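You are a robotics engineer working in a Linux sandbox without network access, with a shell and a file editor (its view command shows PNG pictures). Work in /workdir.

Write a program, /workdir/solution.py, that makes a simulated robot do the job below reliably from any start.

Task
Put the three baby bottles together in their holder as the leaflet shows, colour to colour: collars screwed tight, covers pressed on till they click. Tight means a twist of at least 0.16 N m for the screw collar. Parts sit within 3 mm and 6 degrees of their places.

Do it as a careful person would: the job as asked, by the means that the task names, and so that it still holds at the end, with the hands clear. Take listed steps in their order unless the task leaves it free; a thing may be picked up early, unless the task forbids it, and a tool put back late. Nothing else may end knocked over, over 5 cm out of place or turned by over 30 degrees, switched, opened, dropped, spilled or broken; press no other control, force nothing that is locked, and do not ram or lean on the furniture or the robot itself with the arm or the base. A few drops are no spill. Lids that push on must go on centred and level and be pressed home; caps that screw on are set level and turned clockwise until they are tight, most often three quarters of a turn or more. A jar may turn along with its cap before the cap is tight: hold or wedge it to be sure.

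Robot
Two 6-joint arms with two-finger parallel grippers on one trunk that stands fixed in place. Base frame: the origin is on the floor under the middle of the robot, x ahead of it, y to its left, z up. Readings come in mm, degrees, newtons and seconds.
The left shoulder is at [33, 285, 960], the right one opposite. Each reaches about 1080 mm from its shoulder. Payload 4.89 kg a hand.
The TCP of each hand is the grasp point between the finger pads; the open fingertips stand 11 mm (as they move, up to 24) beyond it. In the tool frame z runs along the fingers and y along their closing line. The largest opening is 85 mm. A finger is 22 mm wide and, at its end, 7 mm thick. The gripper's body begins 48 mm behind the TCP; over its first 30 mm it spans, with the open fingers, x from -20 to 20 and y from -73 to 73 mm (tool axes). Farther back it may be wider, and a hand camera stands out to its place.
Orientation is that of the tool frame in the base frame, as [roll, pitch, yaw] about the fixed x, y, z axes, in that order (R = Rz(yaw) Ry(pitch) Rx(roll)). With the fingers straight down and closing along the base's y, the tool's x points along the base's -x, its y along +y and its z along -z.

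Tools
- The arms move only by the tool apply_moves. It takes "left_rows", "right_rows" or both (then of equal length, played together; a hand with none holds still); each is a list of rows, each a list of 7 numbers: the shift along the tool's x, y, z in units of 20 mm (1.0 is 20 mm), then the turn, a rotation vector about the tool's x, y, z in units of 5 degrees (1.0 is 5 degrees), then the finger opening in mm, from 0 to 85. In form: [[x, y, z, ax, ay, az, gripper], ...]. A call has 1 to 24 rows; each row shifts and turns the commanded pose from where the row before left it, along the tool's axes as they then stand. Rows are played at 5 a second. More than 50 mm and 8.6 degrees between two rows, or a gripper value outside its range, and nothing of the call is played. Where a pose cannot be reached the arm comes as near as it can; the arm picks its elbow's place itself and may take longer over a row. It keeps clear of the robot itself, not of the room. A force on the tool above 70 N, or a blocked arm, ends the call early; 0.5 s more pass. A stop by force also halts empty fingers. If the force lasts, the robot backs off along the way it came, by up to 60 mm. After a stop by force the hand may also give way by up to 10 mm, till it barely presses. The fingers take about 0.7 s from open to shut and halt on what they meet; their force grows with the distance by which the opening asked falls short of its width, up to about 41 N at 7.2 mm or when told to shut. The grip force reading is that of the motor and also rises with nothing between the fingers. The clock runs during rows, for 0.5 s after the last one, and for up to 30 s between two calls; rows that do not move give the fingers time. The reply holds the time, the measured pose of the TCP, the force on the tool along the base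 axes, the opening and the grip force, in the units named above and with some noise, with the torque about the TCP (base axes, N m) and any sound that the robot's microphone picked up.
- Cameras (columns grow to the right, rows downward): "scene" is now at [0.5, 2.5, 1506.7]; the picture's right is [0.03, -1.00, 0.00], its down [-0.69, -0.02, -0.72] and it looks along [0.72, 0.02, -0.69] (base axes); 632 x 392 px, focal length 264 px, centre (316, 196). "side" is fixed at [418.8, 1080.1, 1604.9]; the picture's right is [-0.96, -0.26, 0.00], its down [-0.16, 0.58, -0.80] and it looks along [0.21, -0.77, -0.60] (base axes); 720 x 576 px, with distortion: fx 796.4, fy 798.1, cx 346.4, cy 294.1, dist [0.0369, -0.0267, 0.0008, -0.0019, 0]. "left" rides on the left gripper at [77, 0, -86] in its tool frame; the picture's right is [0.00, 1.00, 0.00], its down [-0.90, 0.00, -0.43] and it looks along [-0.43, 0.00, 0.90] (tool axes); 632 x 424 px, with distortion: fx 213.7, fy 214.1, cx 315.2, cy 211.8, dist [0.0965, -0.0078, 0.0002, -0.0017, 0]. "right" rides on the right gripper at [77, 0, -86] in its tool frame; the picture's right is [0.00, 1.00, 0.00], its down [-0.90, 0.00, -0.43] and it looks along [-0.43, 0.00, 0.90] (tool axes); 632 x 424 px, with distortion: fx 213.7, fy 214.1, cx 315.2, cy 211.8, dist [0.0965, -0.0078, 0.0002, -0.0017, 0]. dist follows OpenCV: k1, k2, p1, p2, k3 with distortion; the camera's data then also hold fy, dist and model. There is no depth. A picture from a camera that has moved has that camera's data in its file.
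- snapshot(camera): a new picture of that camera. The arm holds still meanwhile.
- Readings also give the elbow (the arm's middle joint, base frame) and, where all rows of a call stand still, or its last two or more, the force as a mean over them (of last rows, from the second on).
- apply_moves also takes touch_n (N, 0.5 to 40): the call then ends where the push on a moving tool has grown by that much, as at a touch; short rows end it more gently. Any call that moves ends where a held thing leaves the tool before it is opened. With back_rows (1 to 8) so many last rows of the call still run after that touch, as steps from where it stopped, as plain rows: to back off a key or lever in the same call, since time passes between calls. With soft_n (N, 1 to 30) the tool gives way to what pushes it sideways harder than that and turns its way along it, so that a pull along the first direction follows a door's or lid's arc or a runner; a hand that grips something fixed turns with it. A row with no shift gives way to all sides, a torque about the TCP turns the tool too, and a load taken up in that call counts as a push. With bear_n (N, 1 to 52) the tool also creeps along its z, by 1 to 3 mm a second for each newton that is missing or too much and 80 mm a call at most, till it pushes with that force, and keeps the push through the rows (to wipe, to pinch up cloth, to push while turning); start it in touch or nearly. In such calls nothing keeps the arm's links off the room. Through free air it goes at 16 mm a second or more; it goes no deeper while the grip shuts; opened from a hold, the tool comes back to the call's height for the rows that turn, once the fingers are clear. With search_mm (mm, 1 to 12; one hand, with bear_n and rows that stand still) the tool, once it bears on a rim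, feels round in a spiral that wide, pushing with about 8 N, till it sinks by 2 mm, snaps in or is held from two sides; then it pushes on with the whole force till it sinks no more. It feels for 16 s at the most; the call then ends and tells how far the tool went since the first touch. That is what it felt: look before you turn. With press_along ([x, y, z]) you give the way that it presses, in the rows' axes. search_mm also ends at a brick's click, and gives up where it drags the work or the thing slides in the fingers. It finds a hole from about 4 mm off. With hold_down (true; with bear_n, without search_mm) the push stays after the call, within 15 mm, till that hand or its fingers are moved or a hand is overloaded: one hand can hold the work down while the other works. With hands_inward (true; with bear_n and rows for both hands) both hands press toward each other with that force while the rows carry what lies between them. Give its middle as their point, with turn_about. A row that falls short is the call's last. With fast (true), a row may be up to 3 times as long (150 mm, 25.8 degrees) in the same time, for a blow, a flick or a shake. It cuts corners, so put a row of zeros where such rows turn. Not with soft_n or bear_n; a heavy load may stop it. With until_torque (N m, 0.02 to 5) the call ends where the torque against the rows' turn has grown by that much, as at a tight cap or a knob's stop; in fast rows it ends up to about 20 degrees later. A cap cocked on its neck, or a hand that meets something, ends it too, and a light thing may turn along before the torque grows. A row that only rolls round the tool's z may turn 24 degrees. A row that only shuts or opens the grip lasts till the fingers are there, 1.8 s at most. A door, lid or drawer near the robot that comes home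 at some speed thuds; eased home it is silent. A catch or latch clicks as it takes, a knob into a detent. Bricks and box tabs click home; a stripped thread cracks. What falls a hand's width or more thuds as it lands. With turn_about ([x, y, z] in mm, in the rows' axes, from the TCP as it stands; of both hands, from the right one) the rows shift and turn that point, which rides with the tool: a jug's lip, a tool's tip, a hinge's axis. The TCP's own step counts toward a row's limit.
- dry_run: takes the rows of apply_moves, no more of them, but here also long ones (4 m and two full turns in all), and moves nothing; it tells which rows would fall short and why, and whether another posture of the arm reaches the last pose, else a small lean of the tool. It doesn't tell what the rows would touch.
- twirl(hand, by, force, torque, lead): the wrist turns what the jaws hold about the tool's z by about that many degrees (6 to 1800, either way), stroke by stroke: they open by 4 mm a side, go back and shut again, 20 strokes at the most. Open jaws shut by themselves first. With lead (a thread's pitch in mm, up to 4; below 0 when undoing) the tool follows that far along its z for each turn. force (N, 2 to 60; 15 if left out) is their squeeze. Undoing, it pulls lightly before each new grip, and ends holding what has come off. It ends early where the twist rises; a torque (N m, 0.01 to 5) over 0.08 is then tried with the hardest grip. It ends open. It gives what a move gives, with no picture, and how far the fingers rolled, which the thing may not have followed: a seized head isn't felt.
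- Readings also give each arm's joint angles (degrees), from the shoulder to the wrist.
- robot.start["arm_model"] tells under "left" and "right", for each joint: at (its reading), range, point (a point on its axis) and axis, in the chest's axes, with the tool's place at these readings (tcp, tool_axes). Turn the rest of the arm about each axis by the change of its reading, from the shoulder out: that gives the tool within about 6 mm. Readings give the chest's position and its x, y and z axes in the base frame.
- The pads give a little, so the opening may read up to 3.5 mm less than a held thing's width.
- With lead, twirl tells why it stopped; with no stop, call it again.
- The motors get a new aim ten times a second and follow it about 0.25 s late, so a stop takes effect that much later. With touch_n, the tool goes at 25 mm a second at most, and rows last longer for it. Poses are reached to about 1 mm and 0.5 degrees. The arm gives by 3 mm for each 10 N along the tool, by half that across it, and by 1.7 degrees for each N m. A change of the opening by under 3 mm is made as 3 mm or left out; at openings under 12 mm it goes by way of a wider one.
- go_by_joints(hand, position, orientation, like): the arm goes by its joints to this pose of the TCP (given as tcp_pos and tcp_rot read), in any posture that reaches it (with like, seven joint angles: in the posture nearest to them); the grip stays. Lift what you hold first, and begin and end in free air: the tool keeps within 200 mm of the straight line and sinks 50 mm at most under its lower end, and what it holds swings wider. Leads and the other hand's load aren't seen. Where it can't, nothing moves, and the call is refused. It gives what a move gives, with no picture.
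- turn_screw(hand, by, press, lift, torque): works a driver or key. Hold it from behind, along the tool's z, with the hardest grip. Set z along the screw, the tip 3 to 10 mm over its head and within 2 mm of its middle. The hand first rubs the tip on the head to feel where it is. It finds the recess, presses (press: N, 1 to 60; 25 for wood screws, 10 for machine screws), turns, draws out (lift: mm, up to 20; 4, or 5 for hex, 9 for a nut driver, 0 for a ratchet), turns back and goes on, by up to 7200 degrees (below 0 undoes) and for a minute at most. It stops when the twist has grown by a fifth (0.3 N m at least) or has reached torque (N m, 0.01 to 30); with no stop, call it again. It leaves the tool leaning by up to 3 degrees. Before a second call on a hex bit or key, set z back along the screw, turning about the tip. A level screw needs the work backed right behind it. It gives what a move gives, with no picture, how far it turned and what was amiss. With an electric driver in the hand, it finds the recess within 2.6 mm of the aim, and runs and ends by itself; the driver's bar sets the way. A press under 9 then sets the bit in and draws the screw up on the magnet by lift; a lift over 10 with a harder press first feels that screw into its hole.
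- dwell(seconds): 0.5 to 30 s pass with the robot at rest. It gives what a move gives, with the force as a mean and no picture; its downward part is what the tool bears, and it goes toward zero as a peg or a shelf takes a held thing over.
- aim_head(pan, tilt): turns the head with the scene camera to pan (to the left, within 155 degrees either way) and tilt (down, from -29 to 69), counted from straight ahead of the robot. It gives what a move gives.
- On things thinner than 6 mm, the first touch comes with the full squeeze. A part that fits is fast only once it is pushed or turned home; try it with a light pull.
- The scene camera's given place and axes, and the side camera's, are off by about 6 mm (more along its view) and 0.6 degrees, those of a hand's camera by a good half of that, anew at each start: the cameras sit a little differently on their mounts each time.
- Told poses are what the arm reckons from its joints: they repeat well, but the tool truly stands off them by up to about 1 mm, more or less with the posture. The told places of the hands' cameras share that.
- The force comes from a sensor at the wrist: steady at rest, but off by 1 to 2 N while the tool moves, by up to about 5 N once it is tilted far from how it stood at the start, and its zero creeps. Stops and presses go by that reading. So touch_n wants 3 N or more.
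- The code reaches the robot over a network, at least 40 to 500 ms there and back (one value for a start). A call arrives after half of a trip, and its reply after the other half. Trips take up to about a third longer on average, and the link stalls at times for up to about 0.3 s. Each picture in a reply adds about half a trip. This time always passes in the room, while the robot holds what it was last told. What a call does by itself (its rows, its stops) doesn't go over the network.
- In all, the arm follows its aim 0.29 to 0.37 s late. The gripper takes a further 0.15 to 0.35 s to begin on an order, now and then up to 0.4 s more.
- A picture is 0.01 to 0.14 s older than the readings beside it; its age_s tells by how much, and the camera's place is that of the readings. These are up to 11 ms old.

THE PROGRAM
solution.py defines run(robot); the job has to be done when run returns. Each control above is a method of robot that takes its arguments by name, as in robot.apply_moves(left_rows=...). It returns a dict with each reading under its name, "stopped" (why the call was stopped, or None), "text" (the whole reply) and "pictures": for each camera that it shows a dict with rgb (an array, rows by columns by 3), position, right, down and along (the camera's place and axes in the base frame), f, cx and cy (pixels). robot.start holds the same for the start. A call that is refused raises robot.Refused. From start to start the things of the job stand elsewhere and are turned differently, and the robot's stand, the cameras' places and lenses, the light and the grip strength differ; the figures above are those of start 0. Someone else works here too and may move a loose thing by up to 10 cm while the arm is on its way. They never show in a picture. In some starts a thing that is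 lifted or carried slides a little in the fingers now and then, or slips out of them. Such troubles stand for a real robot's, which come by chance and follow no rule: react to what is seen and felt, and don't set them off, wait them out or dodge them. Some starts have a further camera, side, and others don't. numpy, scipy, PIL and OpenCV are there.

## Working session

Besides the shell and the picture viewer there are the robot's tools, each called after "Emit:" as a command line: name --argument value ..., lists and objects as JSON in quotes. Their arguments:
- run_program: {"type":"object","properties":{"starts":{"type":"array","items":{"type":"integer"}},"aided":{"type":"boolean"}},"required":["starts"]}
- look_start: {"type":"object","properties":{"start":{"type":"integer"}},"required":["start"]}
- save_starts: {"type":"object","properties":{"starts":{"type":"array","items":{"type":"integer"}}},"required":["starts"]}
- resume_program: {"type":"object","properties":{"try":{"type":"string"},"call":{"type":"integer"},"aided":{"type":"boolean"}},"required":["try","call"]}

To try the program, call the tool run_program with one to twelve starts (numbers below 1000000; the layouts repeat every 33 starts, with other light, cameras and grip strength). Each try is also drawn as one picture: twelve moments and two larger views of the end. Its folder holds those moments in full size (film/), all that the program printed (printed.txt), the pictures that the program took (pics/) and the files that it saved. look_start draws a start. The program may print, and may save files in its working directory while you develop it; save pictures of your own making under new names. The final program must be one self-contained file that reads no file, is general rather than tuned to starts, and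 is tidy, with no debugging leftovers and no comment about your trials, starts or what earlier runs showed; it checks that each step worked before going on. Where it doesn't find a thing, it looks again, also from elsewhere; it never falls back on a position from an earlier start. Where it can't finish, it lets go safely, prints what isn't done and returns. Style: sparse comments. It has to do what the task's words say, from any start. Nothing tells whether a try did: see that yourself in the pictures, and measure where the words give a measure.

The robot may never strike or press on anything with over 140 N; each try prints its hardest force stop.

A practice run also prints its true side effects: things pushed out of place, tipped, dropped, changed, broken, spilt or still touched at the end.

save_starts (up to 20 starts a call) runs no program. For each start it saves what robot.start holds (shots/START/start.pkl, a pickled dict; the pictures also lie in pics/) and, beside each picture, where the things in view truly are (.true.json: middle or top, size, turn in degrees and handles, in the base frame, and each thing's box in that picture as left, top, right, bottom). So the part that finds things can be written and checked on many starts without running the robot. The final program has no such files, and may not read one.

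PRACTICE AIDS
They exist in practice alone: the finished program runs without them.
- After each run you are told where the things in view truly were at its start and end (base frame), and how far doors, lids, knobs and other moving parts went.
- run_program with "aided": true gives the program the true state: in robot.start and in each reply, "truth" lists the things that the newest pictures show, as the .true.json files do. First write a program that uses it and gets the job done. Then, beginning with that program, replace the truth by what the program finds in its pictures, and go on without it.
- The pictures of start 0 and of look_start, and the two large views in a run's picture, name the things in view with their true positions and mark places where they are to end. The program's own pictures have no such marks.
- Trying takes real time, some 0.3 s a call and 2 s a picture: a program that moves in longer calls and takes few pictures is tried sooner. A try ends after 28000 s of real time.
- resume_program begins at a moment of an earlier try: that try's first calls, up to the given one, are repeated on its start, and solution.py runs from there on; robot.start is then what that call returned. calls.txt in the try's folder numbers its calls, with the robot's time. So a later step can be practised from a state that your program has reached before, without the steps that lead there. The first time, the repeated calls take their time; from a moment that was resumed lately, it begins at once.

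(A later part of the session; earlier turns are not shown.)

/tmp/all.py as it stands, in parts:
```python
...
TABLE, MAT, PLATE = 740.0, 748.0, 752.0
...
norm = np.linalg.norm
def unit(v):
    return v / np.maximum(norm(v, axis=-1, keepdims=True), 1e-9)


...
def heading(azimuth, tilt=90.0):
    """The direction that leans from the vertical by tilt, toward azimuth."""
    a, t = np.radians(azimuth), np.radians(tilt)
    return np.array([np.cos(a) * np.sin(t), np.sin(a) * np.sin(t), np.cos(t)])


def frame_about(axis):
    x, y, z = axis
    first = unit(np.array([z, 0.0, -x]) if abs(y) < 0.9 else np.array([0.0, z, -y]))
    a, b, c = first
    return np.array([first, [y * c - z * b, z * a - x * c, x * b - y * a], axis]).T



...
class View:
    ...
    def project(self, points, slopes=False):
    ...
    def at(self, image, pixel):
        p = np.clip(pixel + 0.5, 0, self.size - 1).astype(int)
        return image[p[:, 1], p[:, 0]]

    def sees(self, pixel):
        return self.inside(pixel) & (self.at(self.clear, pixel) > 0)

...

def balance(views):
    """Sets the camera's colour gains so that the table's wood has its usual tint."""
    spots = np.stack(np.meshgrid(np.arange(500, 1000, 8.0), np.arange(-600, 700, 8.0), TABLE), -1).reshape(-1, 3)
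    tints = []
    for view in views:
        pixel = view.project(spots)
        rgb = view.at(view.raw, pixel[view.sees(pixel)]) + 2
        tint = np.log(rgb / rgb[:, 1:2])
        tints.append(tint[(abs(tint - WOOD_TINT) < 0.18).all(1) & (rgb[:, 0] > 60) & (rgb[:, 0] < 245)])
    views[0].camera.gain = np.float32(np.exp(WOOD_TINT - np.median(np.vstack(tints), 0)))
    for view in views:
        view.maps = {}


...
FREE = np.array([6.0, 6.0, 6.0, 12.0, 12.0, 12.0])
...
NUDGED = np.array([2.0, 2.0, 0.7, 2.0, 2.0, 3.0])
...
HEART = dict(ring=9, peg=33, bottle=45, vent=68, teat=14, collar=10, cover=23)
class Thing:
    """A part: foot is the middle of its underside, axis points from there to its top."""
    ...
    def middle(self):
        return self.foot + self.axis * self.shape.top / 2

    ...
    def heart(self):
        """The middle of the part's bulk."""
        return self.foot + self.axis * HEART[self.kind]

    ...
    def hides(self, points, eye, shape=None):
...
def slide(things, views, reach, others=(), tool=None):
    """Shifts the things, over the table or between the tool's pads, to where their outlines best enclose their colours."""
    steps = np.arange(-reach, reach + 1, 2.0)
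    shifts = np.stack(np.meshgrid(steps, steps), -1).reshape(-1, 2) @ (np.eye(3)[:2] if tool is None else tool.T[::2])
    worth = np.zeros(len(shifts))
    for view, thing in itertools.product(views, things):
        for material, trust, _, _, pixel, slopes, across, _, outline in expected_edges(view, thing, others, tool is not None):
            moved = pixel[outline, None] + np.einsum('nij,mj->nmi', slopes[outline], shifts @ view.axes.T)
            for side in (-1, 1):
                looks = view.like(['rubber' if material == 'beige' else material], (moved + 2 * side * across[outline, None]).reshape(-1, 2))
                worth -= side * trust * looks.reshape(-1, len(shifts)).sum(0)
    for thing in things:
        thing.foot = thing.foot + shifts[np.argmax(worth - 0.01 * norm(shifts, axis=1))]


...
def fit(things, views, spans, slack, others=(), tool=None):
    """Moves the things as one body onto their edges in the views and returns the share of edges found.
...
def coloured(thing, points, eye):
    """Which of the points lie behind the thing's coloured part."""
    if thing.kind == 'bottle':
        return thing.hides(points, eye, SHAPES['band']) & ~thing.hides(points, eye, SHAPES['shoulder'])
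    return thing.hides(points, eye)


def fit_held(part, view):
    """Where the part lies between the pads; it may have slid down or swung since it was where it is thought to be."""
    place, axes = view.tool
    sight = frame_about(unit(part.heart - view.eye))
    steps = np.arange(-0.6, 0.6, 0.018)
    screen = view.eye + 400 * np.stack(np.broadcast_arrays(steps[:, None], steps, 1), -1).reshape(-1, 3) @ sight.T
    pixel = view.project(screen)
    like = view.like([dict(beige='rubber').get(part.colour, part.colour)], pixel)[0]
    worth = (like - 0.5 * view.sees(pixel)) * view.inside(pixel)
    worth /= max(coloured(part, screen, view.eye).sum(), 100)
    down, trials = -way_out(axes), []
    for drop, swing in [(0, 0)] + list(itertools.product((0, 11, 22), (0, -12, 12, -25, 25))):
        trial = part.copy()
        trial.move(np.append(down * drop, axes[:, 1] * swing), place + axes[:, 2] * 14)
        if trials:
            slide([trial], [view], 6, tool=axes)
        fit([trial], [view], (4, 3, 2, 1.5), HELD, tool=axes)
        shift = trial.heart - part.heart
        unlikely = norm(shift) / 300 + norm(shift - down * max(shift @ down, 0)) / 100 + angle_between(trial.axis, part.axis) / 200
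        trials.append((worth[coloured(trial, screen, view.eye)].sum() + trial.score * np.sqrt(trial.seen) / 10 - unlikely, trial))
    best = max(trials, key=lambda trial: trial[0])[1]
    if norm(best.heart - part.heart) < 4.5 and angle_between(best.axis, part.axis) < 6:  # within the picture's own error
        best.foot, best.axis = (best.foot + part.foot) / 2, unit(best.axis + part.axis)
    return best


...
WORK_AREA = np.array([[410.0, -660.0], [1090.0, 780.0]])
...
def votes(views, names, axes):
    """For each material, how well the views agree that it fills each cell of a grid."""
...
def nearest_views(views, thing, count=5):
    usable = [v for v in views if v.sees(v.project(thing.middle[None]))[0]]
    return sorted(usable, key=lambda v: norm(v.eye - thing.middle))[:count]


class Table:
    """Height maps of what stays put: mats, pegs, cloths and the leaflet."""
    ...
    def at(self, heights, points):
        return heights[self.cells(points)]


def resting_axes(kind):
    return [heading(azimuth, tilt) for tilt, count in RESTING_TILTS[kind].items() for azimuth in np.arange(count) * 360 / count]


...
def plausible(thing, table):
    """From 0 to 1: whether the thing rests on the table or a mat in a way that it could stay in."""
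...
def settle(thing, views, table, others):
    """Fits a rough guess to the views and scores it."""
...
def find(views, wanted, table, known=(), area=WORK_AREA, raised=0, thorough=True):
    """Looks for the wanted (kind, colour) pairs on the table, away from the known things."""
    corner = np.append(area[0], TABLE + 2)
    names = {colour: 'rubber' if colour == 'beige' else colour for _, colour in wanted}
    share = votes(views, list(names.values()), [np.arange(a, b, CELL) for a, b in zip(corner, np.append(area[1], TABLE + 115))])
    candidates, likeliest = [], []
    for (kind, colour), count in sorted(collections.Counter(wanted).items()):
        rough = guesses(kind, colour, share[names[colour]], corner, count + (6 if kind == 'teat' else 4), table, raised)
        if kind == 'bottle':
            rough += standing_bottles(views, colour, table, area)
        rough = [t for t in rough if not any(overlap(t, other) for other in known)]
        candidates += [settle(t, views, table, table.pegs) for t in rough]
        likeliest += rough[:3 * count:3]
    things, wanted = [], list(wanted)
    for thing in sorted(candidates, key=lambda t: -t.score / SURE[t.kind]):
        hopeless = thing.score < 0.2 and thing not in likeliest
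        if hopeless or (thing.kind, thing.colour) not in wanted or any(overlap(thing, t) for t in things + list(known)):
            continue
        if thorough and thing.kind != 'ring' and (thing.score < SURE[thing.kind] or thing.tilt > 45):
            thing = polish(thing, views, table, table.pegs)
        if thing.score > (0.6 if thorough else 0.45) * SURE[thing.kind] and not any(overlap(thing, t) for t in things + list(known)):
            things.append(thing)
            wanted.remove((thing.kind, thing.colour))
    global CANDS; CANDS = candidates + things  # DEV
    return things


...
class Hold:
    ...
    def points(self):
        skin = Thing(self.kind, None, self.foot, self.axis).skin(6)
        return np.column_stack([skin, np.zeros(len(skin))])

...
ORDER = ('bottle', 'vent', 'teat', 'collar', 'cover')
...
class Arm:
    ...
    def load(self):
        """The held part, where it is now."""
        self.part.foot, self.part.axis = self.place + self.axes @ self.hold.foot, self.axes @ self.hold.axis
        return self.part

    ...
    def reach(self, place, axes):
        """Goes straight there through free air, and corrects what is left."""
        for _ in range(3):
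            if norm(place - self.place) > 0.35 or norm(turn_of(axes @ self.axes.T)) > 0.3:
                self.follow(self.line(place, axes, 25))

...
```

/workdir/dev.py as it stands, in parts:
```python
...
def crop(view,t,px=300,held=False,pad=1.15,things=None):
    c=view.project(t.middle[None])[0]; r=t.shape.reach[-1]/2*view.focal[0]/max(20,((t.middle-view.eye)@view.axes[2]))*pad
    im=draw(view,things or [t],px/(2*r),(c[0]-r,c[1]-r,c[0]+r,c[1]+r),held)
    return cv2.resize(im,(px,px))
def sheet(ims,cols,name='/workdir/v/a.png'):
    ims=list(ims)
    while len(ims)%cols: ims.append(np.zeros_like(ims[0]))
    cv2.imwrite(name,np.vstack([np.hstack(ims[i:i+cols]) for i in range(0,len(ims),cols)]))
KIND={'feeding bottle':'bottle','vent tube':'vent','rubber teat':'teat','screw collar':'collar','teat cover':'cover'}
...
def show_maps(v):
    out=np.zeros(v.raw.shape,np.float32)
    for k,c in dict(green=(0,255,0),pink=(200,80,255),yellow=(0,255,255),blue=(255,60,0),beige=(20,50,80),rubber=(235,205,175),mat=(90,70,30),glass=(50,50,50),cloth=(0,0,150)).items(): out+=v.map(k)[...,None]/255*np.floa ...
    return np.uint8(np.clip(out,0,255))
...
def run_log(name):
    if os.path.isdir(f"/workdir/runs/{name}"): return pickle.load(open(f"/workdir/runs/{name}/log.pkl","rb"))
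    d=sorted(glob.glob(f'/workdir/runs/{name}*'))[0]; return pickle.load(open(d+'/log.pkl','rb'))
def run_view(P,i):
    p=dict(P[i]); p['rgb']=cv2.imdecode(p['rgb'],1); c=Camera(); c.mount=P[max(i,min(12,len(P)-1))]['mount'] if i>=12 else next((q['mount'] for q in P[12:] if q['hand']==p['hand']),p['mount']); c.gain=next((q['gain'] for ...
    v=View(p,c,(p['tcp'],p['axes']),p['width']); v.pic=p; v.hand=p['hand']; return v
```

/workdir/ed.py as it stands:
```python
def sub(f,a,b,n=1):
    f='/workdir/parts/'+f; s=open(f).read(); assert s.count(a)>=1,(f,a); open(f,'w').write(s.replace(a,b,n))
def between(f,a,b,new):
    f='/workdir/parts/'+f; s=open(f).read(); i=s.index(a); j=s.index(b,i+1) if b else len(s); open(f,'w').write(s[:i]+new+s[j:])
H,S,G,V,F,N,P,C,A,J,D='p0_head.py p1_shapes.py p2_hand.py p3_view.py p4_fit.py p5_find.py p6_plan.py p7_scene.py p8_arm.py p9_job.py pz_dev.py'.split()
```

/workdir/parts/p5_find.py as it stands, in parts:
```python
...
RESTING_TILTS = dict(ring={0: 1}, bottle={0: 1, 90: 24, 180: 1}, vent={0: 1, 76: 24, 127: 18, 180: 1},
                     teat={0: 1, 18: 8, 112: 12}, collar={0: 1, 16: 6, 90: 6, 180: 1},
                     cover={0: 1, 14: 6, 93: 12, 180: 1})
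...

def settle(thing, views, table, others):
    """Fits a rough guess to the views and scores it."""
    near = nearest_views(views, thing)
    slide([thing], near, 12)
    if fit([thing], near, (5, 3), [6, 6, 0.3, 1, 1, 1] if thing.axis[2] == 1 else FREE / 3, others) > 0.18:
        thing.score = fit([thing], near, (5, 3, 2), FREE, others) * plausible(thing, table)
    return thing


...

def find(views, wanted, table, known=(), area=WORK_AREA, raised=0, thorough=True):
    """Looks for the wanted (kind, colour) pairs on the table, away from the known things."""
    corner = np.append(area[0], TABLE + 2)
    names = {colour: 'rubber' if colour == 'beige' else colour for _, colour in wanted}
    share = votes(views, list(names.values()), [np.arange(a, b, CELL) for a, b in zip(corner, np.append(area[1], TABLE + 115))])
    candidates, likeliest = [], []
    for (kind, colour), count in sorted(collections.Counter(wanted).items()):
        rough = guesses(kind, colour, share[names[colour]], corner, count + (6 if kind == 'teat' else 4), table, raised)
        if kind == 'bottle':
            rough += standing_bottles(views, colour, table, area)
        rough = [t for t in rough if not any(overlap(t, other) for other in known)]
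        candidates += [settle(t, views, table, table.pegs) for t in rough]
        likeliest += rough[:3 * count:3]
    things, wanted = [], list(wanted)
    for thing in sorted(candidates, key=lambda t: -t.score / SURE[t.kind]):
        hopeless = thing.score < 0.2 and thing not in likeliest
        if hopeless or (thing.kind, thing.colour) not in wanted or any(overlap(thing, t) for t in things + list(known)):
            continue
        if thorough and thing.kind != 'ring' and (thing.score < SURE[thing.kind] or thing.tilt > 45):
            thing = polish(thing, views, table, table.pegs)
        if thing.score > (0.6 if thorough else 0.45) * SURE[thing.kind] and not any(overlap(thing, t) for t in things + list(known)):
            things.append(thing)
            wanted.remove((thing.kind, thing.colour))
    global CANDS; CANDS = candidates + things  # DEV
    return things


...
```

View /workdir/v/a.png

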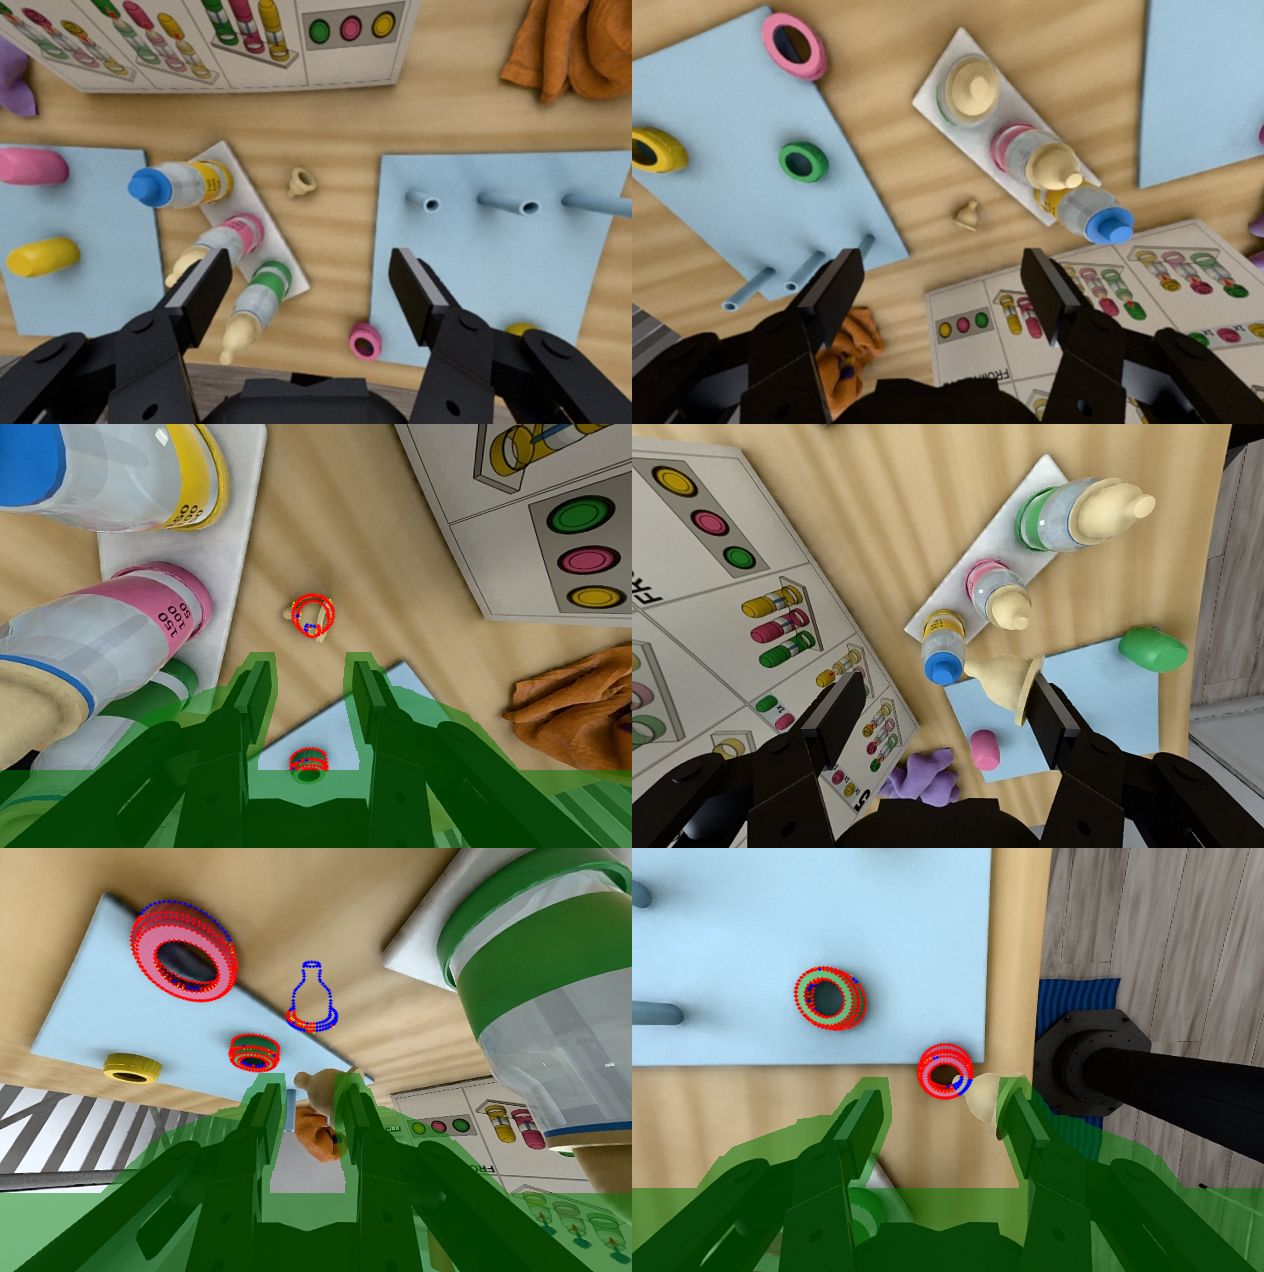

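```bash
cd /workdir && cat > t_y.py <<'EOF'
import dev; from dev import *
def scene_table(run):
    saved=pickle.load(open(f'/workdir/runs/{run}/points.pkl','rb')); table=Table.__new__(Table); table.__dict__.update(saved['table']); table.pegs=[Thing(*t) for t in table.pegs]; return table
def known_at(L,n):
    s=[l for l in L if l[0]=='scene' and l[3]<=n][-1]; return [Thing(*t) for t in s[4]]
if __name__=='__main__':
    run='026_start46'; L,P=run_log(run); V=[run_view(P,i) for i in range(74,78)]; table=scene_table(run)
    known=[t for t in known_at(L,78) if not (t.kind=='teat' and t.foot[2]<800)]
    print([t for t in P[77]['truth'] if 'teat' in t['name'] and 'rubber' in t['name']])
    f=find(V,[('teat','beige')],table,known,np.array([[600.,-250],[1000,200]]),raised=10)
    for c in dev.CANDS: print(c.middle,round(c.tilt),round(np.degrees(np.arctan2(c.axis[1],c.axis[0]))),round(c.score,2))
    th=f[0]; near=V[:3]; near=nearest_views(V,th,3)
    ims=[]
    for axis in resting_axes('teat'):
        trial = Thing(th.kind, th.colour, th.heart - axis * HEART[th.kind], axis)
        trial.foot[2] += (table.at(table.ground, th.heart) if abs(axis[2]) == 1 else TABLE + 3) - trial.lowest
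        slide([trial], near, 10); fit([trial], near, (4, 3), FREE / 3); s0=trial.score
        settle(trial,V,table,table.pegs)
        print(axis,round(s0,2),trial.middle,round(trial.tilt),round(trial.score,2))
    sheet([crop(v,th,300,pad=1.6) for v in V]+[cv2.resize(cv2.getRectSubPix(show_maps(v),(70,70),tuple(v.project(th.middle[None])[0])),(300,300)) for v in V],4)
EOF
python t_y.py
```

```text
[{'name': 'rubber teat', 'centre': [685.0, 12.0, 876.0], 'size': [38.0, 38.0, 40.0], 'yaw': 114.0, 'tilt': 0, 'foot_top_z': [856.0, 896.0]}, {'name': 'rubber teat', 'centre': [759.0, 56.0, 876.0], 'size': [38.0, 38.0, 40.0], 'yaw': -150.0, 'tilt': 0, 'foot_top_z': [856.0, 896.0]}, {'name': 'rubber teat', 'centre': [829.0, -25.0, 752.0], 'size': [38.0, 38.0, 40.0], 'yaw': -104.0, 'tilt': 113, 'foot_top_z': [719.0, 784.0]}]
[643.27 148.6  755.12] 109 95 0.32
[625.6  127.65 754.05] 108 122 0.34
[636.99 111.96 768.2 ] 17 -9 0.34
[628.32 122.13 762.31] 3 5 0.4
[838.13 -36.56 769.06] 19 -37 0.37
[835.29 -29.42 762.52] 7 97 0.69
[835.77  78.36 755.79] 109 -24 0.24
[638.77 102.82 783.18] 18 -82 0.25
[843.12 -29.52 750.05] 119 2 0.39
[801.05  75.31 753.22] 109 -150 0.42
[865.53  74.25 752.61] 112 -30 0.26
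[818.92  92.19 761.66] 7 -137 0.33
[781.21  94.64 754.73] 112 92 0.09
[855.67  62.4  765.43] 107 -63 0.22
[643.88  96.49 783.36] 15 -23 0.28
[971.68  86.81 769.53] 108 151 0.27
[829.7   70.4  755.58] 111 1 0.21
[794.15  92.12 755.12] 118 112 0.23
[819.31 107.58 777.13] 22 93 0.16
[629.97 154.47 762.47] 3 -136 0.28
[831.01  55.65 770.78] 104 -93 0.23
[858.5   85.44 754.13] 114 -2 0.17
[784.42  88.36 755.14] 112 152 0.17
[971.09  86.51 771.68] 110 121 0.29
[862.79  86.89 762.8 ] 0 45 0.18
[824.34  73.13 759.7 ] 5 99 0.16
[976.86  90.08 779.51] 16 -93 0.29
[835.29 -29.42 762.52] 7 97 0.69
[0. 0. 1.] 0.68 [835.25 -29.25 762.5 ] 7 0.69
[0.31 0.   0.95] 0.62 [839.43 -29.98 760.99] 23 0.36
[0.22 0.22 0.95] 0.56 [838.84 -26.8  760.71] 28 0.26
[0.   0.31 0.95] 0.66 [834.16 -25.84 765.9 ] 17 0.45
[-0.22  0.22  0.95] 0.63 [832.55 -28.01 759.51] 22 0.27
[-0.31  0.    0.95] 0.59 [829.02 -30.4  766.64] 20 0.45
[-0.22 -0.22  0.95] 0.56 [833.17 -31.19 762.91] 14 0.56
[-0.   -0.31  0.95] 0.53 [833.12 -35.85 770.25] 11 0.38
[ 0.22 -0.22  0.95] 0.5 [838.45 -32.82 765.63] 17 0.45
[ 0.93  0.   -0.37] 0.52 [842.88 -29.37 751.67] 113 0.54
[ 0.8   0.46 -0.37] 0.46 [842.34 -27.34 752.93] 105 0.55
[ 0.46  0.8  -0.37] 0.34 [840.48 -24.5  753.38] 113 0.43
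[ 0.    0.93 -0.37] 0.49 [832.55 -24.19 753.52] 118 0.56
[-0.46  0.8  -0.37] 0.61 [827.19 -27.32 754.27] 110 0.58
[-0.8   0.46 -0.37] 0.51 [827.72 -26.66 753.21] 111 0.62
[-0.93  0.   -0.37] 0.35 [833.79 -39.85 751.3 ] 110 0.37
[-0.8  -0.46 -0.37] 0.32 [833.83 -34.13 756.17] 107 0.36
[-0.46 -0.8  -0.37] 0.49 [826.44 -35.64 756.24] 109 0.44
[-0.   -0.93 -0.37] 0.48 [827.89 -37.14 754.25] 114 0.53
[ 0.46 -0.8  -0.37] 0.47 [844.52 -46.12 753.22] 107 0.46
[ 0.8  -0.46 -0.37] 0.42 [843.7  -39.26 751.3 ] 113 0.5
```

View /workdir/v/a.png

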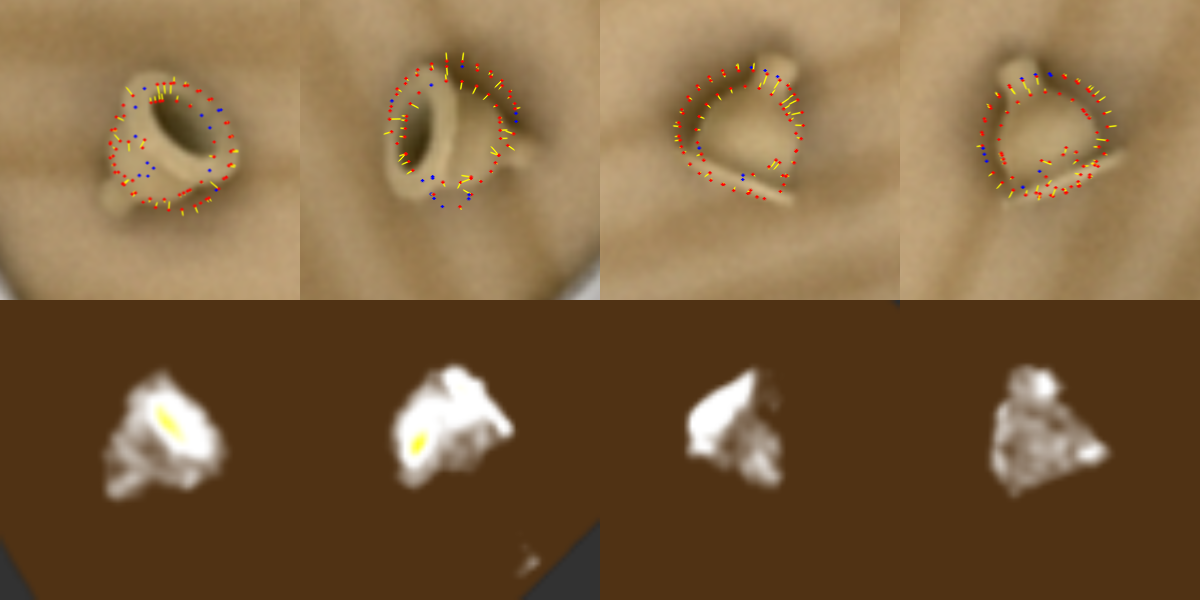

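```bash
cd /workdir && cat > t_search.py <<'EOF'
import dev; from dev import *
from t_y import scene_table
def cases(run):
    L,P=run_log(run); table=scene_table(run); last=12
    for l in L:
        if l[0]=='scene' and l[2]=='search':
            n=l[3]; idx=[i for i in range(n-4,n) if i>=last and P[i]['hand']==P[n-1]['hand'] and P[i]['width']>84 and P[n-1]['t']-P[i]['t']<25]; last=n
            if len(idx)<3: continue
            things=[Thing(*t) for t in l[4]]; th=things[-1]
            T=[t for i in idx for t in P[i]['truth'] or [] if KIND.get(t['name'])==th.kind]
            if not T: continue
            t=min(T,key=lambda t:norm(th.middle-t['centre']))
            V=[run_view(P,i) for i in idx]
            if norm(th.middle-t['centre'])>25 or not nearest_views(V,th): continue
            yield run,n,V,table,things,th,t
if __name__=='__main__':
    runs=[os.path.basename(d) for d in sorted(glob.glob('runs/02[3-9]_start*')+glob.glob('runs/0[3-9]?_start*')) if os.path.exists(d+'/log.pkl')]
    kinds=sys.argv[3].split(',') if len(sys.argv)>3 else ORDER
    for run in runs[int(sys.argv[1])::int(sys.argv[2])]:
        for run,n,V,table,things,th,t in cases(run):
            if th.kind not in kinds: continue
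            area=np.clip(th.heart[:2]+[[-220],[220]],*WORK_AREA)
            f=find(V,[(th.kind,th.colour)],table,things[:-1]+table.pegs,area,raised=10)
            g=find(V,[(th.kind,th.colour)],table,things+table.pegs,area,raised=10)
            d=lambda x: f's{x.score:.2f} f{filled(x,nearest_views(V,x),things[:-1]):.2f}'
            bad=not f or norm(f[0].middle-t['centre'])>4 or abs(f[0].tilt-t['tilt'])>10
            print(run,n,th.kind,t['centre'],t['tilt'],*[f'{(x.middle-t["centre"]).round()} t{x.tilt:.0f} {d(x)}' for x in f],'BAD' if bad else '',*[f'PHANTOM {x.middle.round()} {d(x)}' for x in g],flush=True)
EOF
python - <<'EOF'
from ed import *
sub(F,'''def fit_held(part, view):''','''def filled(thing, views, others):
    """How well the thing's silhouette matches a patch of its colour in the views, from 0 to 1."""
    steps = np.linspace(-0.7, 0.7, 29) * thing.shape.reach[-1]
    shared = either = 1e-6
    for view in views:
        sight = frame_about(unit(thing.middle - view.eye))
        screen = thing.middle + np.stack(np.broadcast_arrays(steps[:, None], steps, 0), -1).reshape(-1, 3) @ sight.T
        screen = screen[view.sees(view.project(screen))]
        behind = view.eye + (screen - view.eye) * 1.3
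        inside = coloured(thing, behind, view.eye)
        judged = np.ones(len(screen), bool)
        for other in others:
            judged &= ~other.hides(np.where(inside[:, None], screen, behind), view.eye)
        like = view.like([patch_name(thing.colour)], view.project(screen))[0] * judged
        shared += like[inside].sum()
        either += (inside & judged).sum() + like[~inside].sum()
    return shared / either


def fit_held(part, view):''')
sub(V,'''def balance(views):''','''def patch_name(colour):
    """The map that tells this colour from the table's."""
    return 'rubber' if colour == 'beige' else colour


def balance(views):''')
sub(F,"view.like(['rubber' if material == 'beige' else material], (moved","view.like([patch_name(material)], (moved")
sub(F,"view.like([dict(beige='rubber').get(part.colour, part.colour)], pixel)","view.like([patch_name(part.colour)], pixel)")
sub(N,"""    names = {colour: 'rubber' if colour == 'beige' else colour for _, colour in wanted}
    share = votes(views, list(names.values()), [np""","""    share = votes(views, sorted({patch_name(colour) for _, colour in wanted}), [np""")
sub(N,"share[names[colour]]","share[patch_name(colour)]")
EOF
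(python t_search.py 0 2 > /tmp/a0 & python t_search.py 1 2 > /tmp/a1; wait); cat /tmp/a0 /tmp/a1 | sort -k3,3 -s | cut -c1-170
```

```text
025_start33 47 bottle [619.0, 246.0, 799.0] 0 [-1. -1.  1.] t0 s0.76 f0.54 
025_start38 17 bottle [882.0, 228.0, 765.0] 91 [1. 2. 0.] t90 s0.74 f0.62 
025_start38 23 bottle [690.0, 537.0, 765.0] 91 [ 0.  2. -0.] t90 s0.70 f0.64 
025_start38 28 bottle [856.0, 514.0, 765.0] 91 [1. 2. 1.] t90 s0.72 f0.62 
025_start41 17 bottle [861.0, 246.0, 766.0] 90 [ 1.  1. -0.] t90 s0.79 f0.39 
025_start41 26 bottle [641.0, 141.0, 765.0] 91 [ 1.  0. -0.] t91 s0.74 f0.62 
025_start41 31 bottle [653.0, 164.0, 765.0] 91 [ 1.  0. -0.] t90 s0.74 f0.56 
023_start12 20 bottle [860.0, 552.0, 765.0] 91 [-1.  1. -0.] t91 s0.71 f0.33 
023_start7 24 bottle [658.0, 165.0, 765.0] 91 [ 0. -2. -0.] t90 s0.59 f0.60 
024_start18 25 bottle [959.0, 52.0, 765.0] 91 [1. 0. 0.] t91 s0.72 f0.48 
024_start18 32 bottle [653.0, -238.0, 773.0] 91 [ 0. -0.  1.] t90 s0.76 f0.39 
025_start42 21 bottle [601.0, -434.0, 765.0] 91 [-0. -0.  0.] t90 s0.77 f0.61 
026_start44 36 bottle [698.0, 398.0, 799.0] 0 [-0.  1.  0.] t0 s0.60 f0.26 
024_start15 67 collar [725.0, -188.0, 758.0] 0 [-0. -1.  1.] t1 s0.72 f0.80 
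025_start33 204 collar [649.0, -210.0, 758.0] 180 [ 0. -1.  0.] t179 s0.70 f0.87 
025_start33 209 collar [652.0, -216.0, 758.0] 180 [-0. -0. -0.] t180 s0.71 f0.87 
025_start33 214 collar [708.0, -236.0, 758.0] 180 [ 0. -0.  0.] t179 s0.72 f0.88 
025_start33 219 collar [673.0, -206.0, 758.0] 180 [ 0. -1.  0.] t179 s0.70 f0.89 
025_start33 225 collar [696.0, -228.0, 772.0] 90 [-0. -0.  1.] t89 s0.81 f0.94 
025_start41 130 collar [617.0, 47.0, 750.0] 0 [ 1.  0. -0.] t0 s0.76 f0.82 
026_start45 117 collar [507.0, -217.0, 758.0] 0 [ 0.  1. -0.] t1 s0.69 f0.73 
026_start37 94 collar [714.0, 31.0, 854.0] 0 BAD
026_start44 115 collar [568.0, -175.0, 755.0] 12 [-1.  2.  1.] t12 s0.78 f0.86 
026_start44 130 collar [685.0, -272.0, 758.0] 0 [-1.  2. -1.] t1 s0.79 f0.86 
026_start46 132 collar [591.0, -134.0, 756.0] 17 [2. 0. 1.] t16 s0.81 f0.86 
026_start46 137 collar [570.0, -188.0, 758.0] 180 [ 1. -0.  1.] t179 s0.73 f0.89 
026_start46 141 collar [631.0, -317.0, 758.0] 0 [ 1. -1.  0.] t1 s0.72 f0.84 
026_start46 147 collar [620.0, -486.0, 765.0] 90 [1. 0. 1.] t89 s0.73 f0.94 
024_start17 71 cover [898.0, 247.0, 763.0] 0 [-0. -1.  0.] t1 s0.63 f0.83 
026_start34 84 cover [516.0, 198.0, 763.0] 0 [-1. -1.  0.] t0 s0.70 f0.87 
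026_start34 91 cover [739.0, 314.0, 771.0] 0 [-1. -1. -0.] t0 s0.82 f0.96 
026_start45 109 cover [541.0, 285.0, 771.0] 0 [-1. -4. -2.] t0 s0.93 f0.96 BAD
026_start45 144 cover [541.0, 285.0, 771.0] 0 [-2. -5. -3.] t4 s0.86 f0.94 BAD PHANTOM [617.  87. 763.] s0.52 f0.00
026_start45 168 cover [541.0, 285.0, 771.0] 0 [-1. -3. -1.] t0 s0.92 f0.96  PHANTOM [617.  87. 763.] s0.55 f0.00
026_start45 192 cover [541.0, 285.0, 771.0] 0 [-1. -3. -2.] t0 s0.91 f0.97 
026_start37 87 cover [752.0, 237.0, 771.0] 0 [0. 1. 0.] t0 s0.81 f0.96 
026_start46 91 cover [582.0, 216.0, 771.0] 0 [ 1.  2. -1.] t1 s0.89 f0.95 
026_start46 158 cover [582.0, 186.0, 768.0] 14 [2. 1. 1.] t14 s0.84 f0.94 
023_start1 65 teat [714.0, -75.0, 756.0] 99 [3. 7. 9.] t11 s0.65 f0.53 BAD
023_start1 71 teat [588.0, -200.0, 760.0] 110 [1. 0. 1.] t109 s0.71 f0.67 
024_start17 50 teat [675.0, -125.0, 768.0] 0 [ 1. -0.  0.] t1 s1.06 f0.88 
025_start33 120 teat [810.0, -169.0, 768.0] 0 [ 0. -0. -1.] t1 s1.04 f0.73 
025_start38 70 teat [840.0, -259.0, 764.0] 16 [1. 0. 1.] t16 s0.99 f0.75 
025_start41 67 teat [765.0, 71.0, 772.0] 0 BAD
025_start41 72 teat [722.0, -235.0, 768.0] 0 [-0.  0.  1.] t0 s1.09 f0.85 
025_start41 95 teat [765.0, 71.0, 772.0] 0 [ 1.  0. -0.] t1 s0.71 f0.45 
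025_start41 110 teat [765.0, 71.0, 772.0] 0 [ 1. -0. -0.] t1 s0.70 f0.43 
025_start41 125 teat [765.0, 71.0, 772.0] 0 [ 1.  0. -1.] t0 s0.74 f0.46 
026_start34 44 teat [681.0, -172.0, 768.0] 0 [-1.  0. -1.] t1 s1.14 f0.86 
026_start34 52 teat [681.0, -171.0, 768.0] 0 [-1.  0. -0.] t0 s1.17 f0.86 
026_start34 60 teat [854.0, -191.0, 760.0] 0 [-0. -1. -1.] t1 s0.96 f0.59 
026_start43 43 teat [847.0, -489.0, 752.0] 108 [ 4. -6.  8.] t3 s0.72 f0.51 BAD
026_start43 47 teat [846.0, -491.0, 752.0] 111 [ 2. -8. 13.] t6 s0.67 f0.48 BAD
026_start43 53 teat [746.0, -346.0, 768.0] 0 [-0. -1. -1.] t2 s1.08 f0.88 
026_start43 67 teat [745.0, -346.0, 768.0] 0 [-0. -2. -1.] t1 s1.08 f0.86 
026_start45 46 teat [749.0, -431.0, 760.0] 0 [ 1. -1.  1.] t1 s1.03 f0.63 
026_start45 51 teat [747.0, -356.0, 757.0] 136 [ 1.  4. 17.] t14 s0.62 f0.46 BAD
026_start45 57 teat [572.0, 228.0, 752.0] 113 [2. 0. 1.] t113 s0.98 f0.55 
026_start45 61 teat [566.0, 197.0, 752.0] 113 [1. 0. 1.] t114 s1.02 f0.58 
026_start45 67 teat [586.0, -2.0, 760.0] 0 [ 2. -0.  1.] t0 s0.96 f0.68 
025_start35 143 teat [669.0, -439.0, 760.0] 0 [-0.  0.  0.] t1 s0.92 f0.56 
025_start39 43 teat [798.0, -127.0, 768.0] 0 [-1. -1. -0.] t0 s1.07 f0.62 
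025_start42 52 teat [754.0, -36.0, 752.0] 113 [-1.  1.  1.] t114 s0.91 f0.38 
025_start42 58 teat [602.0, 370.0, 760.0] 113 [-1. -0.  0.] t113 s0.89 f0.64 
025_start42 64 teat [780.0, 183.0, 752.0] 113 [ 0. -0.  0.] t114 s1.02 f0.45 
025_start42 70 teat [780.0, 182.0, 752.0] 113 [-0. -0.  1.] t114 s1.03 f0.46 
025_start42 76 teat [780.0, 183.0, 752.0] 113 [-0. -0.  1.] t114 s1.03 f0.47 
025_start42 82 teat [780.0, 183.0, 752.0] 113 [-0. -0.  1.] t114 s1.00 f0.45 
025_start42 88 teat [779.0, 183.0, 752.0] 113 [ 0. -1.  0.] t114 s1.01 f0.46 
025_start42 94 teat [779.0, 183.0, 752.0] 113 [-1.  0.  0.] t114 s1.00 f0.46  PHANTOM [930. 145. 753.] s0.68 f0.06
025_start42 100 teat [779.0, 183.0, 752.0] 113 [-0. -0.  1.] t114 s0.99 f0.46  PHANTOM [907. 170. 752.] s0.52 f0.14
025_start42 106 teat [780.0, 183.0, 752.0] 113 [-0. -1.  0.] t114 s1.02 f0.46  PHANTOM [928.  95. 758.] s0.51 f0.17
025_start42 112 teat [780.0, 183.0, 752.0] 113 [-0.  0.  1.] t114 s1.01 f0.46 
025_start42 118 teat [779.0, 182.0, 752.0] 110 [-0. -1.  1.] t111 s0.99 f0.45 
025_start42 124 teat [779.0, 181.0, 752.0] 113 [-0. -0.  0.] t114 s1.03 f0.47 
025_start42 130 teat [779.0, 181.0, 752.0] 110 [-1. -0.  1.] t111 s1.02 f0.45 
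025_start42 135 teat [908.0, 151.0, 766.0] 28 [ 20.   4. -13.] t116 s0.64 f0.32 BAD
026_start37 50 teat [703.0, -160.0, 768.0] 0 [-1.  0. -1.] t1 s1.10 f0.78 
026_start44 82 teat [682.0, -296.0, 768.0] 0 [-1.  2. -1.] t1 s1.10 f0.65  PHANTOM [ 493. -318.  765.] s0.96 f0.26
026_start44 103 teat [493.0, -320.0, 765.0] 19 [-0.  2.  0.] t18 s0.98 f0.31  PHANTOM [ 433. -273.  756.] s0.51 f0.17
026_start46 43 teat [698.0, -443.0, 752.0] 113 [-0. -0.  1.] t113 s1.00 f0.59 
026_start46 47 teat [679.0, -483.0, 760.0] 0 [0. 0. 1.] t2 s0.86 f0.65 
026_start46 55 teat [763.0, -60.0, 752.0] 113 [ 0. -0.  2.] t113 s0.93 f0.52 
026_start46 60 teat [744.0, -392.0, 768.0] 0 [ 0. -0. -0.] t1 s1.04 f0.76 
026_start46 70 teat [775.0, -58.0, 752.0] 113 [ 0. -0.  1.] t113 s0.94 f0.55 
026_start46 74 teat [798.0, -46.0, 752.0] 110 [ 1. -1.  1.] t112 s0.91 f0.48 
026_start46 78 teat [829.0, -25.0, 752.0] 113 [ 6. -4. 11.] t7 s0.69 f0.49 BAD PHANTOM [630. 118. 755.] s0.52 f0.02
023_start1 36 vent [837.0, -328.0, 753.0] 77 [1. 1. 1.] t77 s0.73 f0.85 
023_start4 31 vent [604.0, -475.0, 753.0] 77 [-0. -0.  0.] t77 s0.75 f0.78 
024_start19 31 vent [781.0, -481.0, 753.0] 77 [-1. -1.  1.] t77 s0.80 f0.85 
025_start33 59 vent [902.0, -98.0, 753.0] 77 [ 0. -0.  1.] t77 s0.85 f0.89 
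025_start33 68 vent [936.0, -323.0, 753.0] 77 [-1. -1.  1.] t77 s0.56 f0.79 
025_start33 76 vent [959.0, -210.0, 753.0] 77 [-0. -1.  1.] t77 s0.54 f0.84 
025_start38 47 vent [737.0, -161.0, 756.0] 84 [ 1.  2. -0.] t84 s0.72 f0.83 
025_start38 58 vent [608.0, -517.0, 753.0] 77 [ 1. -0.  1.] t77 s0.75 f0.78 
025_start41 55 vent [671.0, -340.0, 753.0] 77 [ 0. -1.  2.] t78 s0.74 f0.79 
023_start7 43 vent [877.0, -292.0, 761.0] 77 [105. -26.  -4.] t77 s0.42 f0.00 BAD PHANTOM [ 982. -318.  757.] s0.42 f0.00
023_start7 55 vent [669.0, -430.0, 753.0] 77 [ 0. -1.  1.] t77 s0.73 f0.75 
026_start37 35 vent [604.0, -475.0, 753.0] 77 [-1.  1.  0.] t77 s0.77 f0.83 
026_start44 55 vent [788.0, 81.0, 753.0] 77 [-1.  1. -0.] t77 s0.70 f0.74 
026_start44 64 vent [690.0, -527.0, 753.0] 77 [ 0.  2. -0.] t77 s0.77 f0.79 
```

```bash
cd /workdir && cat > t_y2.py <<'EOF'
import dev; from dev import *
from t_search import cases
want={('023_start1',65),('026_start43',43),('026_start43',47),('026_start45',51),('026_start46',78),('025_start42',135),('023_start1',71),('025_start42',52)}
ims=[]
for r in sorted({w[0] for w in want}):
  for run,n,V,table,things,th,t in cases(r):
    if (run,n) not in want: continue
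    out=[]
    for az in range(0,360,10):
        ax=heading(az,t['tilt']); x=Thing('teat','beige',t['centre']-ax*19.8,ax); f0=filled(x,V,things[:-1])
        fit([x],V,(3,2),NUDGED,table.pegs); out.append((f0,az,x.score,filled(x,V,things[:-1]),x))
    best=max(out,key=lambda o:o[0]); x=best[4]
    area=np.clip(th.heart[:2]+[[-220],[220]],*WORK_AREA)
    f=find(V,[(th.kind,th.colour)],table,things[:-1]+table.pegs,area,raised=10)[0]
    print(run,n,t['tilt'],'true: az',best[1],'f0 %.2f s %.2f f %.2f'%(best[0],best[2],best[3]),'plaus %.2f'%plausible(x,table),'| found t%.0f s%.2f f%.2f'%(f.tilt,f.score,filled(f,V,things[:-1])), 'd',(f.heart-x.heart).round())
    ims+=[crop(v,x,150,pad=1.5) for v in (V*2)[:4]]+[cv2.resize(cv2.getRectSubPix(show_maps(v),(60,60),tuple(v.project(x.middle[None])[0])),(150,150)) for v in (V*2)[:4]]
sheet(ims,8)
EOF
python t_y2.py
```

```text
023_start1 65 99 true: az 250 f0 0.48 s 0.83 f 0.47 plaus 1.00 | found t11 s0.65 f0.53 d [-0.  0.  2.]
023_start1 71 110 true: az 50 f0 0.66 s 0.70 f 0.68 plaus 1.00 | found t109 s0.71 f0.67 d [0. 0. 1.]
025_start42 52 113 true: az 270 f0 0.38 s 0.71 f 0.39 plaus 1.00 | found t114 s0.91 f0.38 d [-0. -0.  1.]
025_start42 135 28 true: az 310 f0 0.28 s 0.41 f 0.28 plaus 0.75 | found t116 s0.64 f0.30 d [17.  1. -6.]
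026_start43 43 108 true: az 160 f0 0.42 s 1.03 f 0.43 plaus 1.00 | found t3 s0.72 f0.51 d [-1. -2.  0.]
026_start43 47 111 true: az 140 f0 0.41 s 0.85 f 0.42 plaus 1.00 | found t6 s0.67 f0.48 d [-2. -5.  5.]
026_start45 51 136 true: az 270 f0 0.51 s 1.03 f 0.51 plaus 1.00 | found t14 s0.62 f0.46 d [-1.  2.  6.]
026_start46 78 113 true: az 110 f0 0.46 s 0.51 f 0.46 plaus 1.00 | found t7 s0.69 f0.49 d [4. 0. 3.]
```

View /workdir/v/a.png

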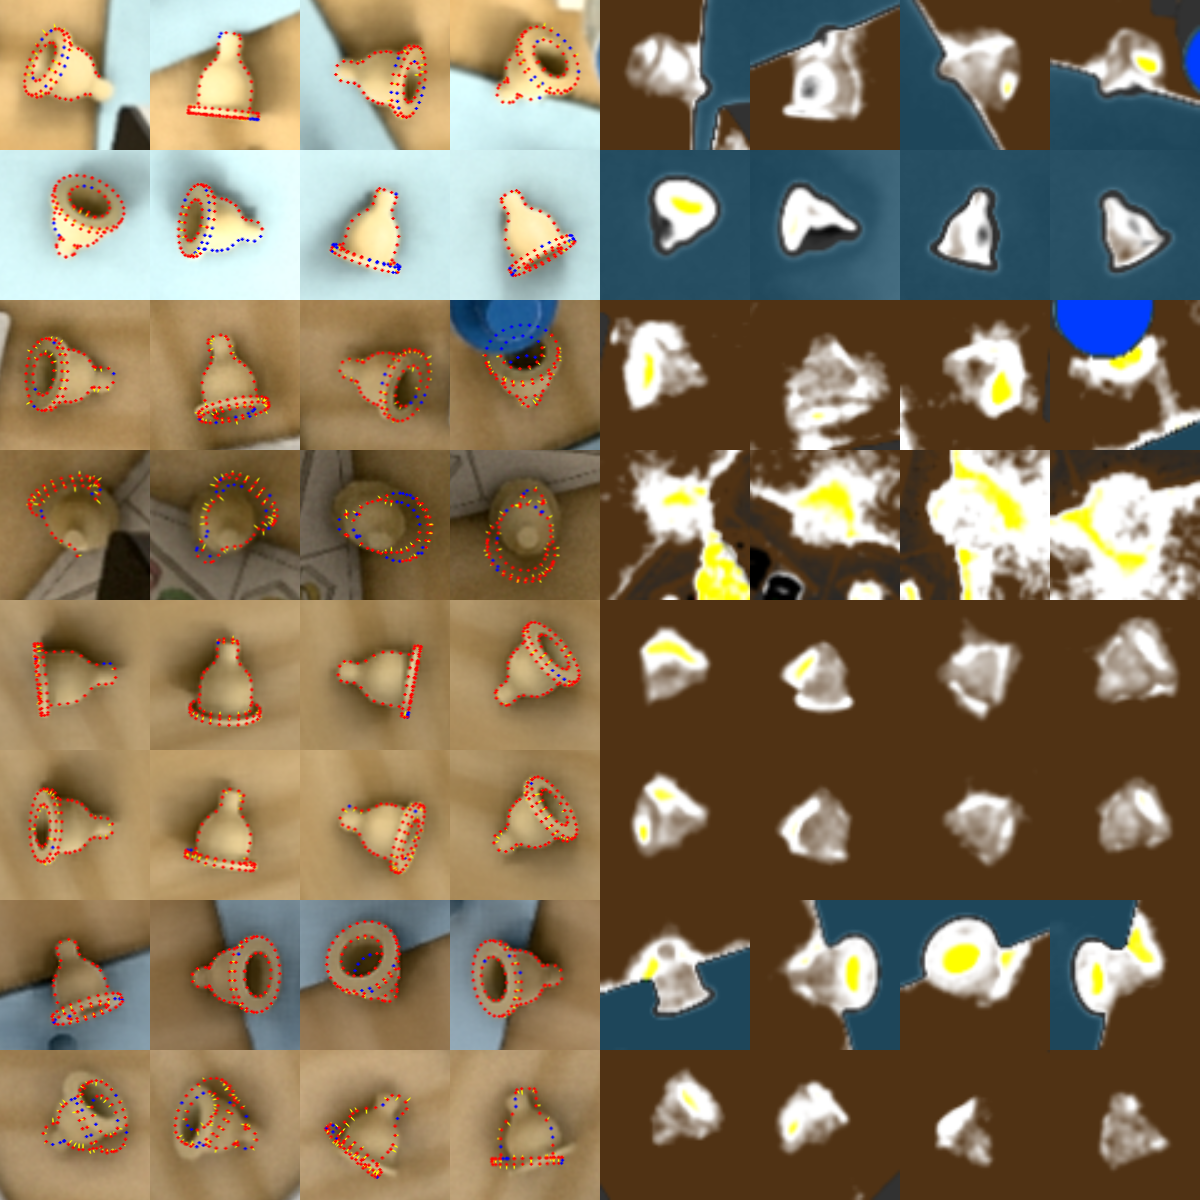

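```bash
cd /workdir && python - <<'EOF'
from ed import *
between(N,'def settle(','def find(','''def refine(thing, views, table, others):
    thing.score = fit([thing], views, (5, 3, 2), FREE, others) * plausible(thing, table)
    return thing


def settle(thing, views, table, others):
    """Fits a rough guess to the views and scores it."""
    near = nearest_views(views, thing)
    slide([thing], near, 12)
    if fit([thing], near, (5, 3), [6, 6, 0.3, 1, 1, 1] if thing.axis[2] == 1 else FREE / 3, others) > 0.18:
        refine(thing, near, table, others)
    return thing


def polish(thing, views, table, others):
    """Tries the thing's other resting poses at the same place and keeps the best."""
    near = nearest_views(views, thing)
    trials = []
    for axis in resting_axes(thing.kind) + [-thing.axis]:
        trial = Thing(thing.kind, thing.colour, thing.heart - axis * HEART[thing.kind], axis)
        trial.foot[2] += (table.at(table.ground, thing.heart) if abs(axis[2]) == 1 else TABLE + 3) - trial.lowest
        slide([trial], near[:4], 10)
        fit([trial], near[:4], (5, 4, 3), FREE / 2)
        trials.append(trial)
    for keep in (8, 3):
        trials = [refine(trial, near, table, others) for trial in sorted(trials, key=lambda t: -t.score)[:keep]]
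    return max([thing] + trials, key=lambda t: t.score)


''')
sub(N,"teat={0: 1, 18: 8, 112: 12}","teat={0: 1, 18: 8, 112: 18, 140: 8}")
EOF
time python t_y2.py
```

```text
023_start1 65 99 true: az 250 f0 0.48 s 0.83 f 0.47 plaus 1.00 | found t11 s0.64 f0.53 d [-0.  0.  2.]
023_start1 71 110 true: az 50 f0 0.66 s 0.70 f 0.68 plaus 1.00 | found t109 s0.72 f0.67 d [0. 0. 1.]
025_start42 52 113 true: az 270 f0 0.38 s 0.71 f 0.39 plaus 1.00 | found t114 s0.91 f0.38 d [-0. -0.  1.]
025_start42 135 28 true: az 310 f0 0.28 s 0.41 f 0.28 plaus 0.75 | found t109 s0.63 f0.31 d [17. -2. -5.]
026_start43 43 108 true: az 160 f0 0.42 s 1.03 f 0.43 plaus 1.00 | found t108 s1.03 f0.43 d [-0.  0.  1.]
026_start43 47 111 true: az 140 f0 0.41 s 0.85 f 0.42 plaus 1.00 | found t111 s1.00 f0.41 d [ 0. -0.  1.]
026_start45 51 136 true: az 270 f0 0.51 s 1.03 f 0.51 plaus 1.00 | found t137 s1.05 f0.50 d [ 0. -0.  1.]
026_start46 78 113 true: az 110 f0 0.46 s 0.51 f 0.46 plaus 1.00 | found t114 s0.99 f0.44 d [3. 1. 1.]
real	0m26.868s
user	0m26.714s
sys	0m0.244s
```

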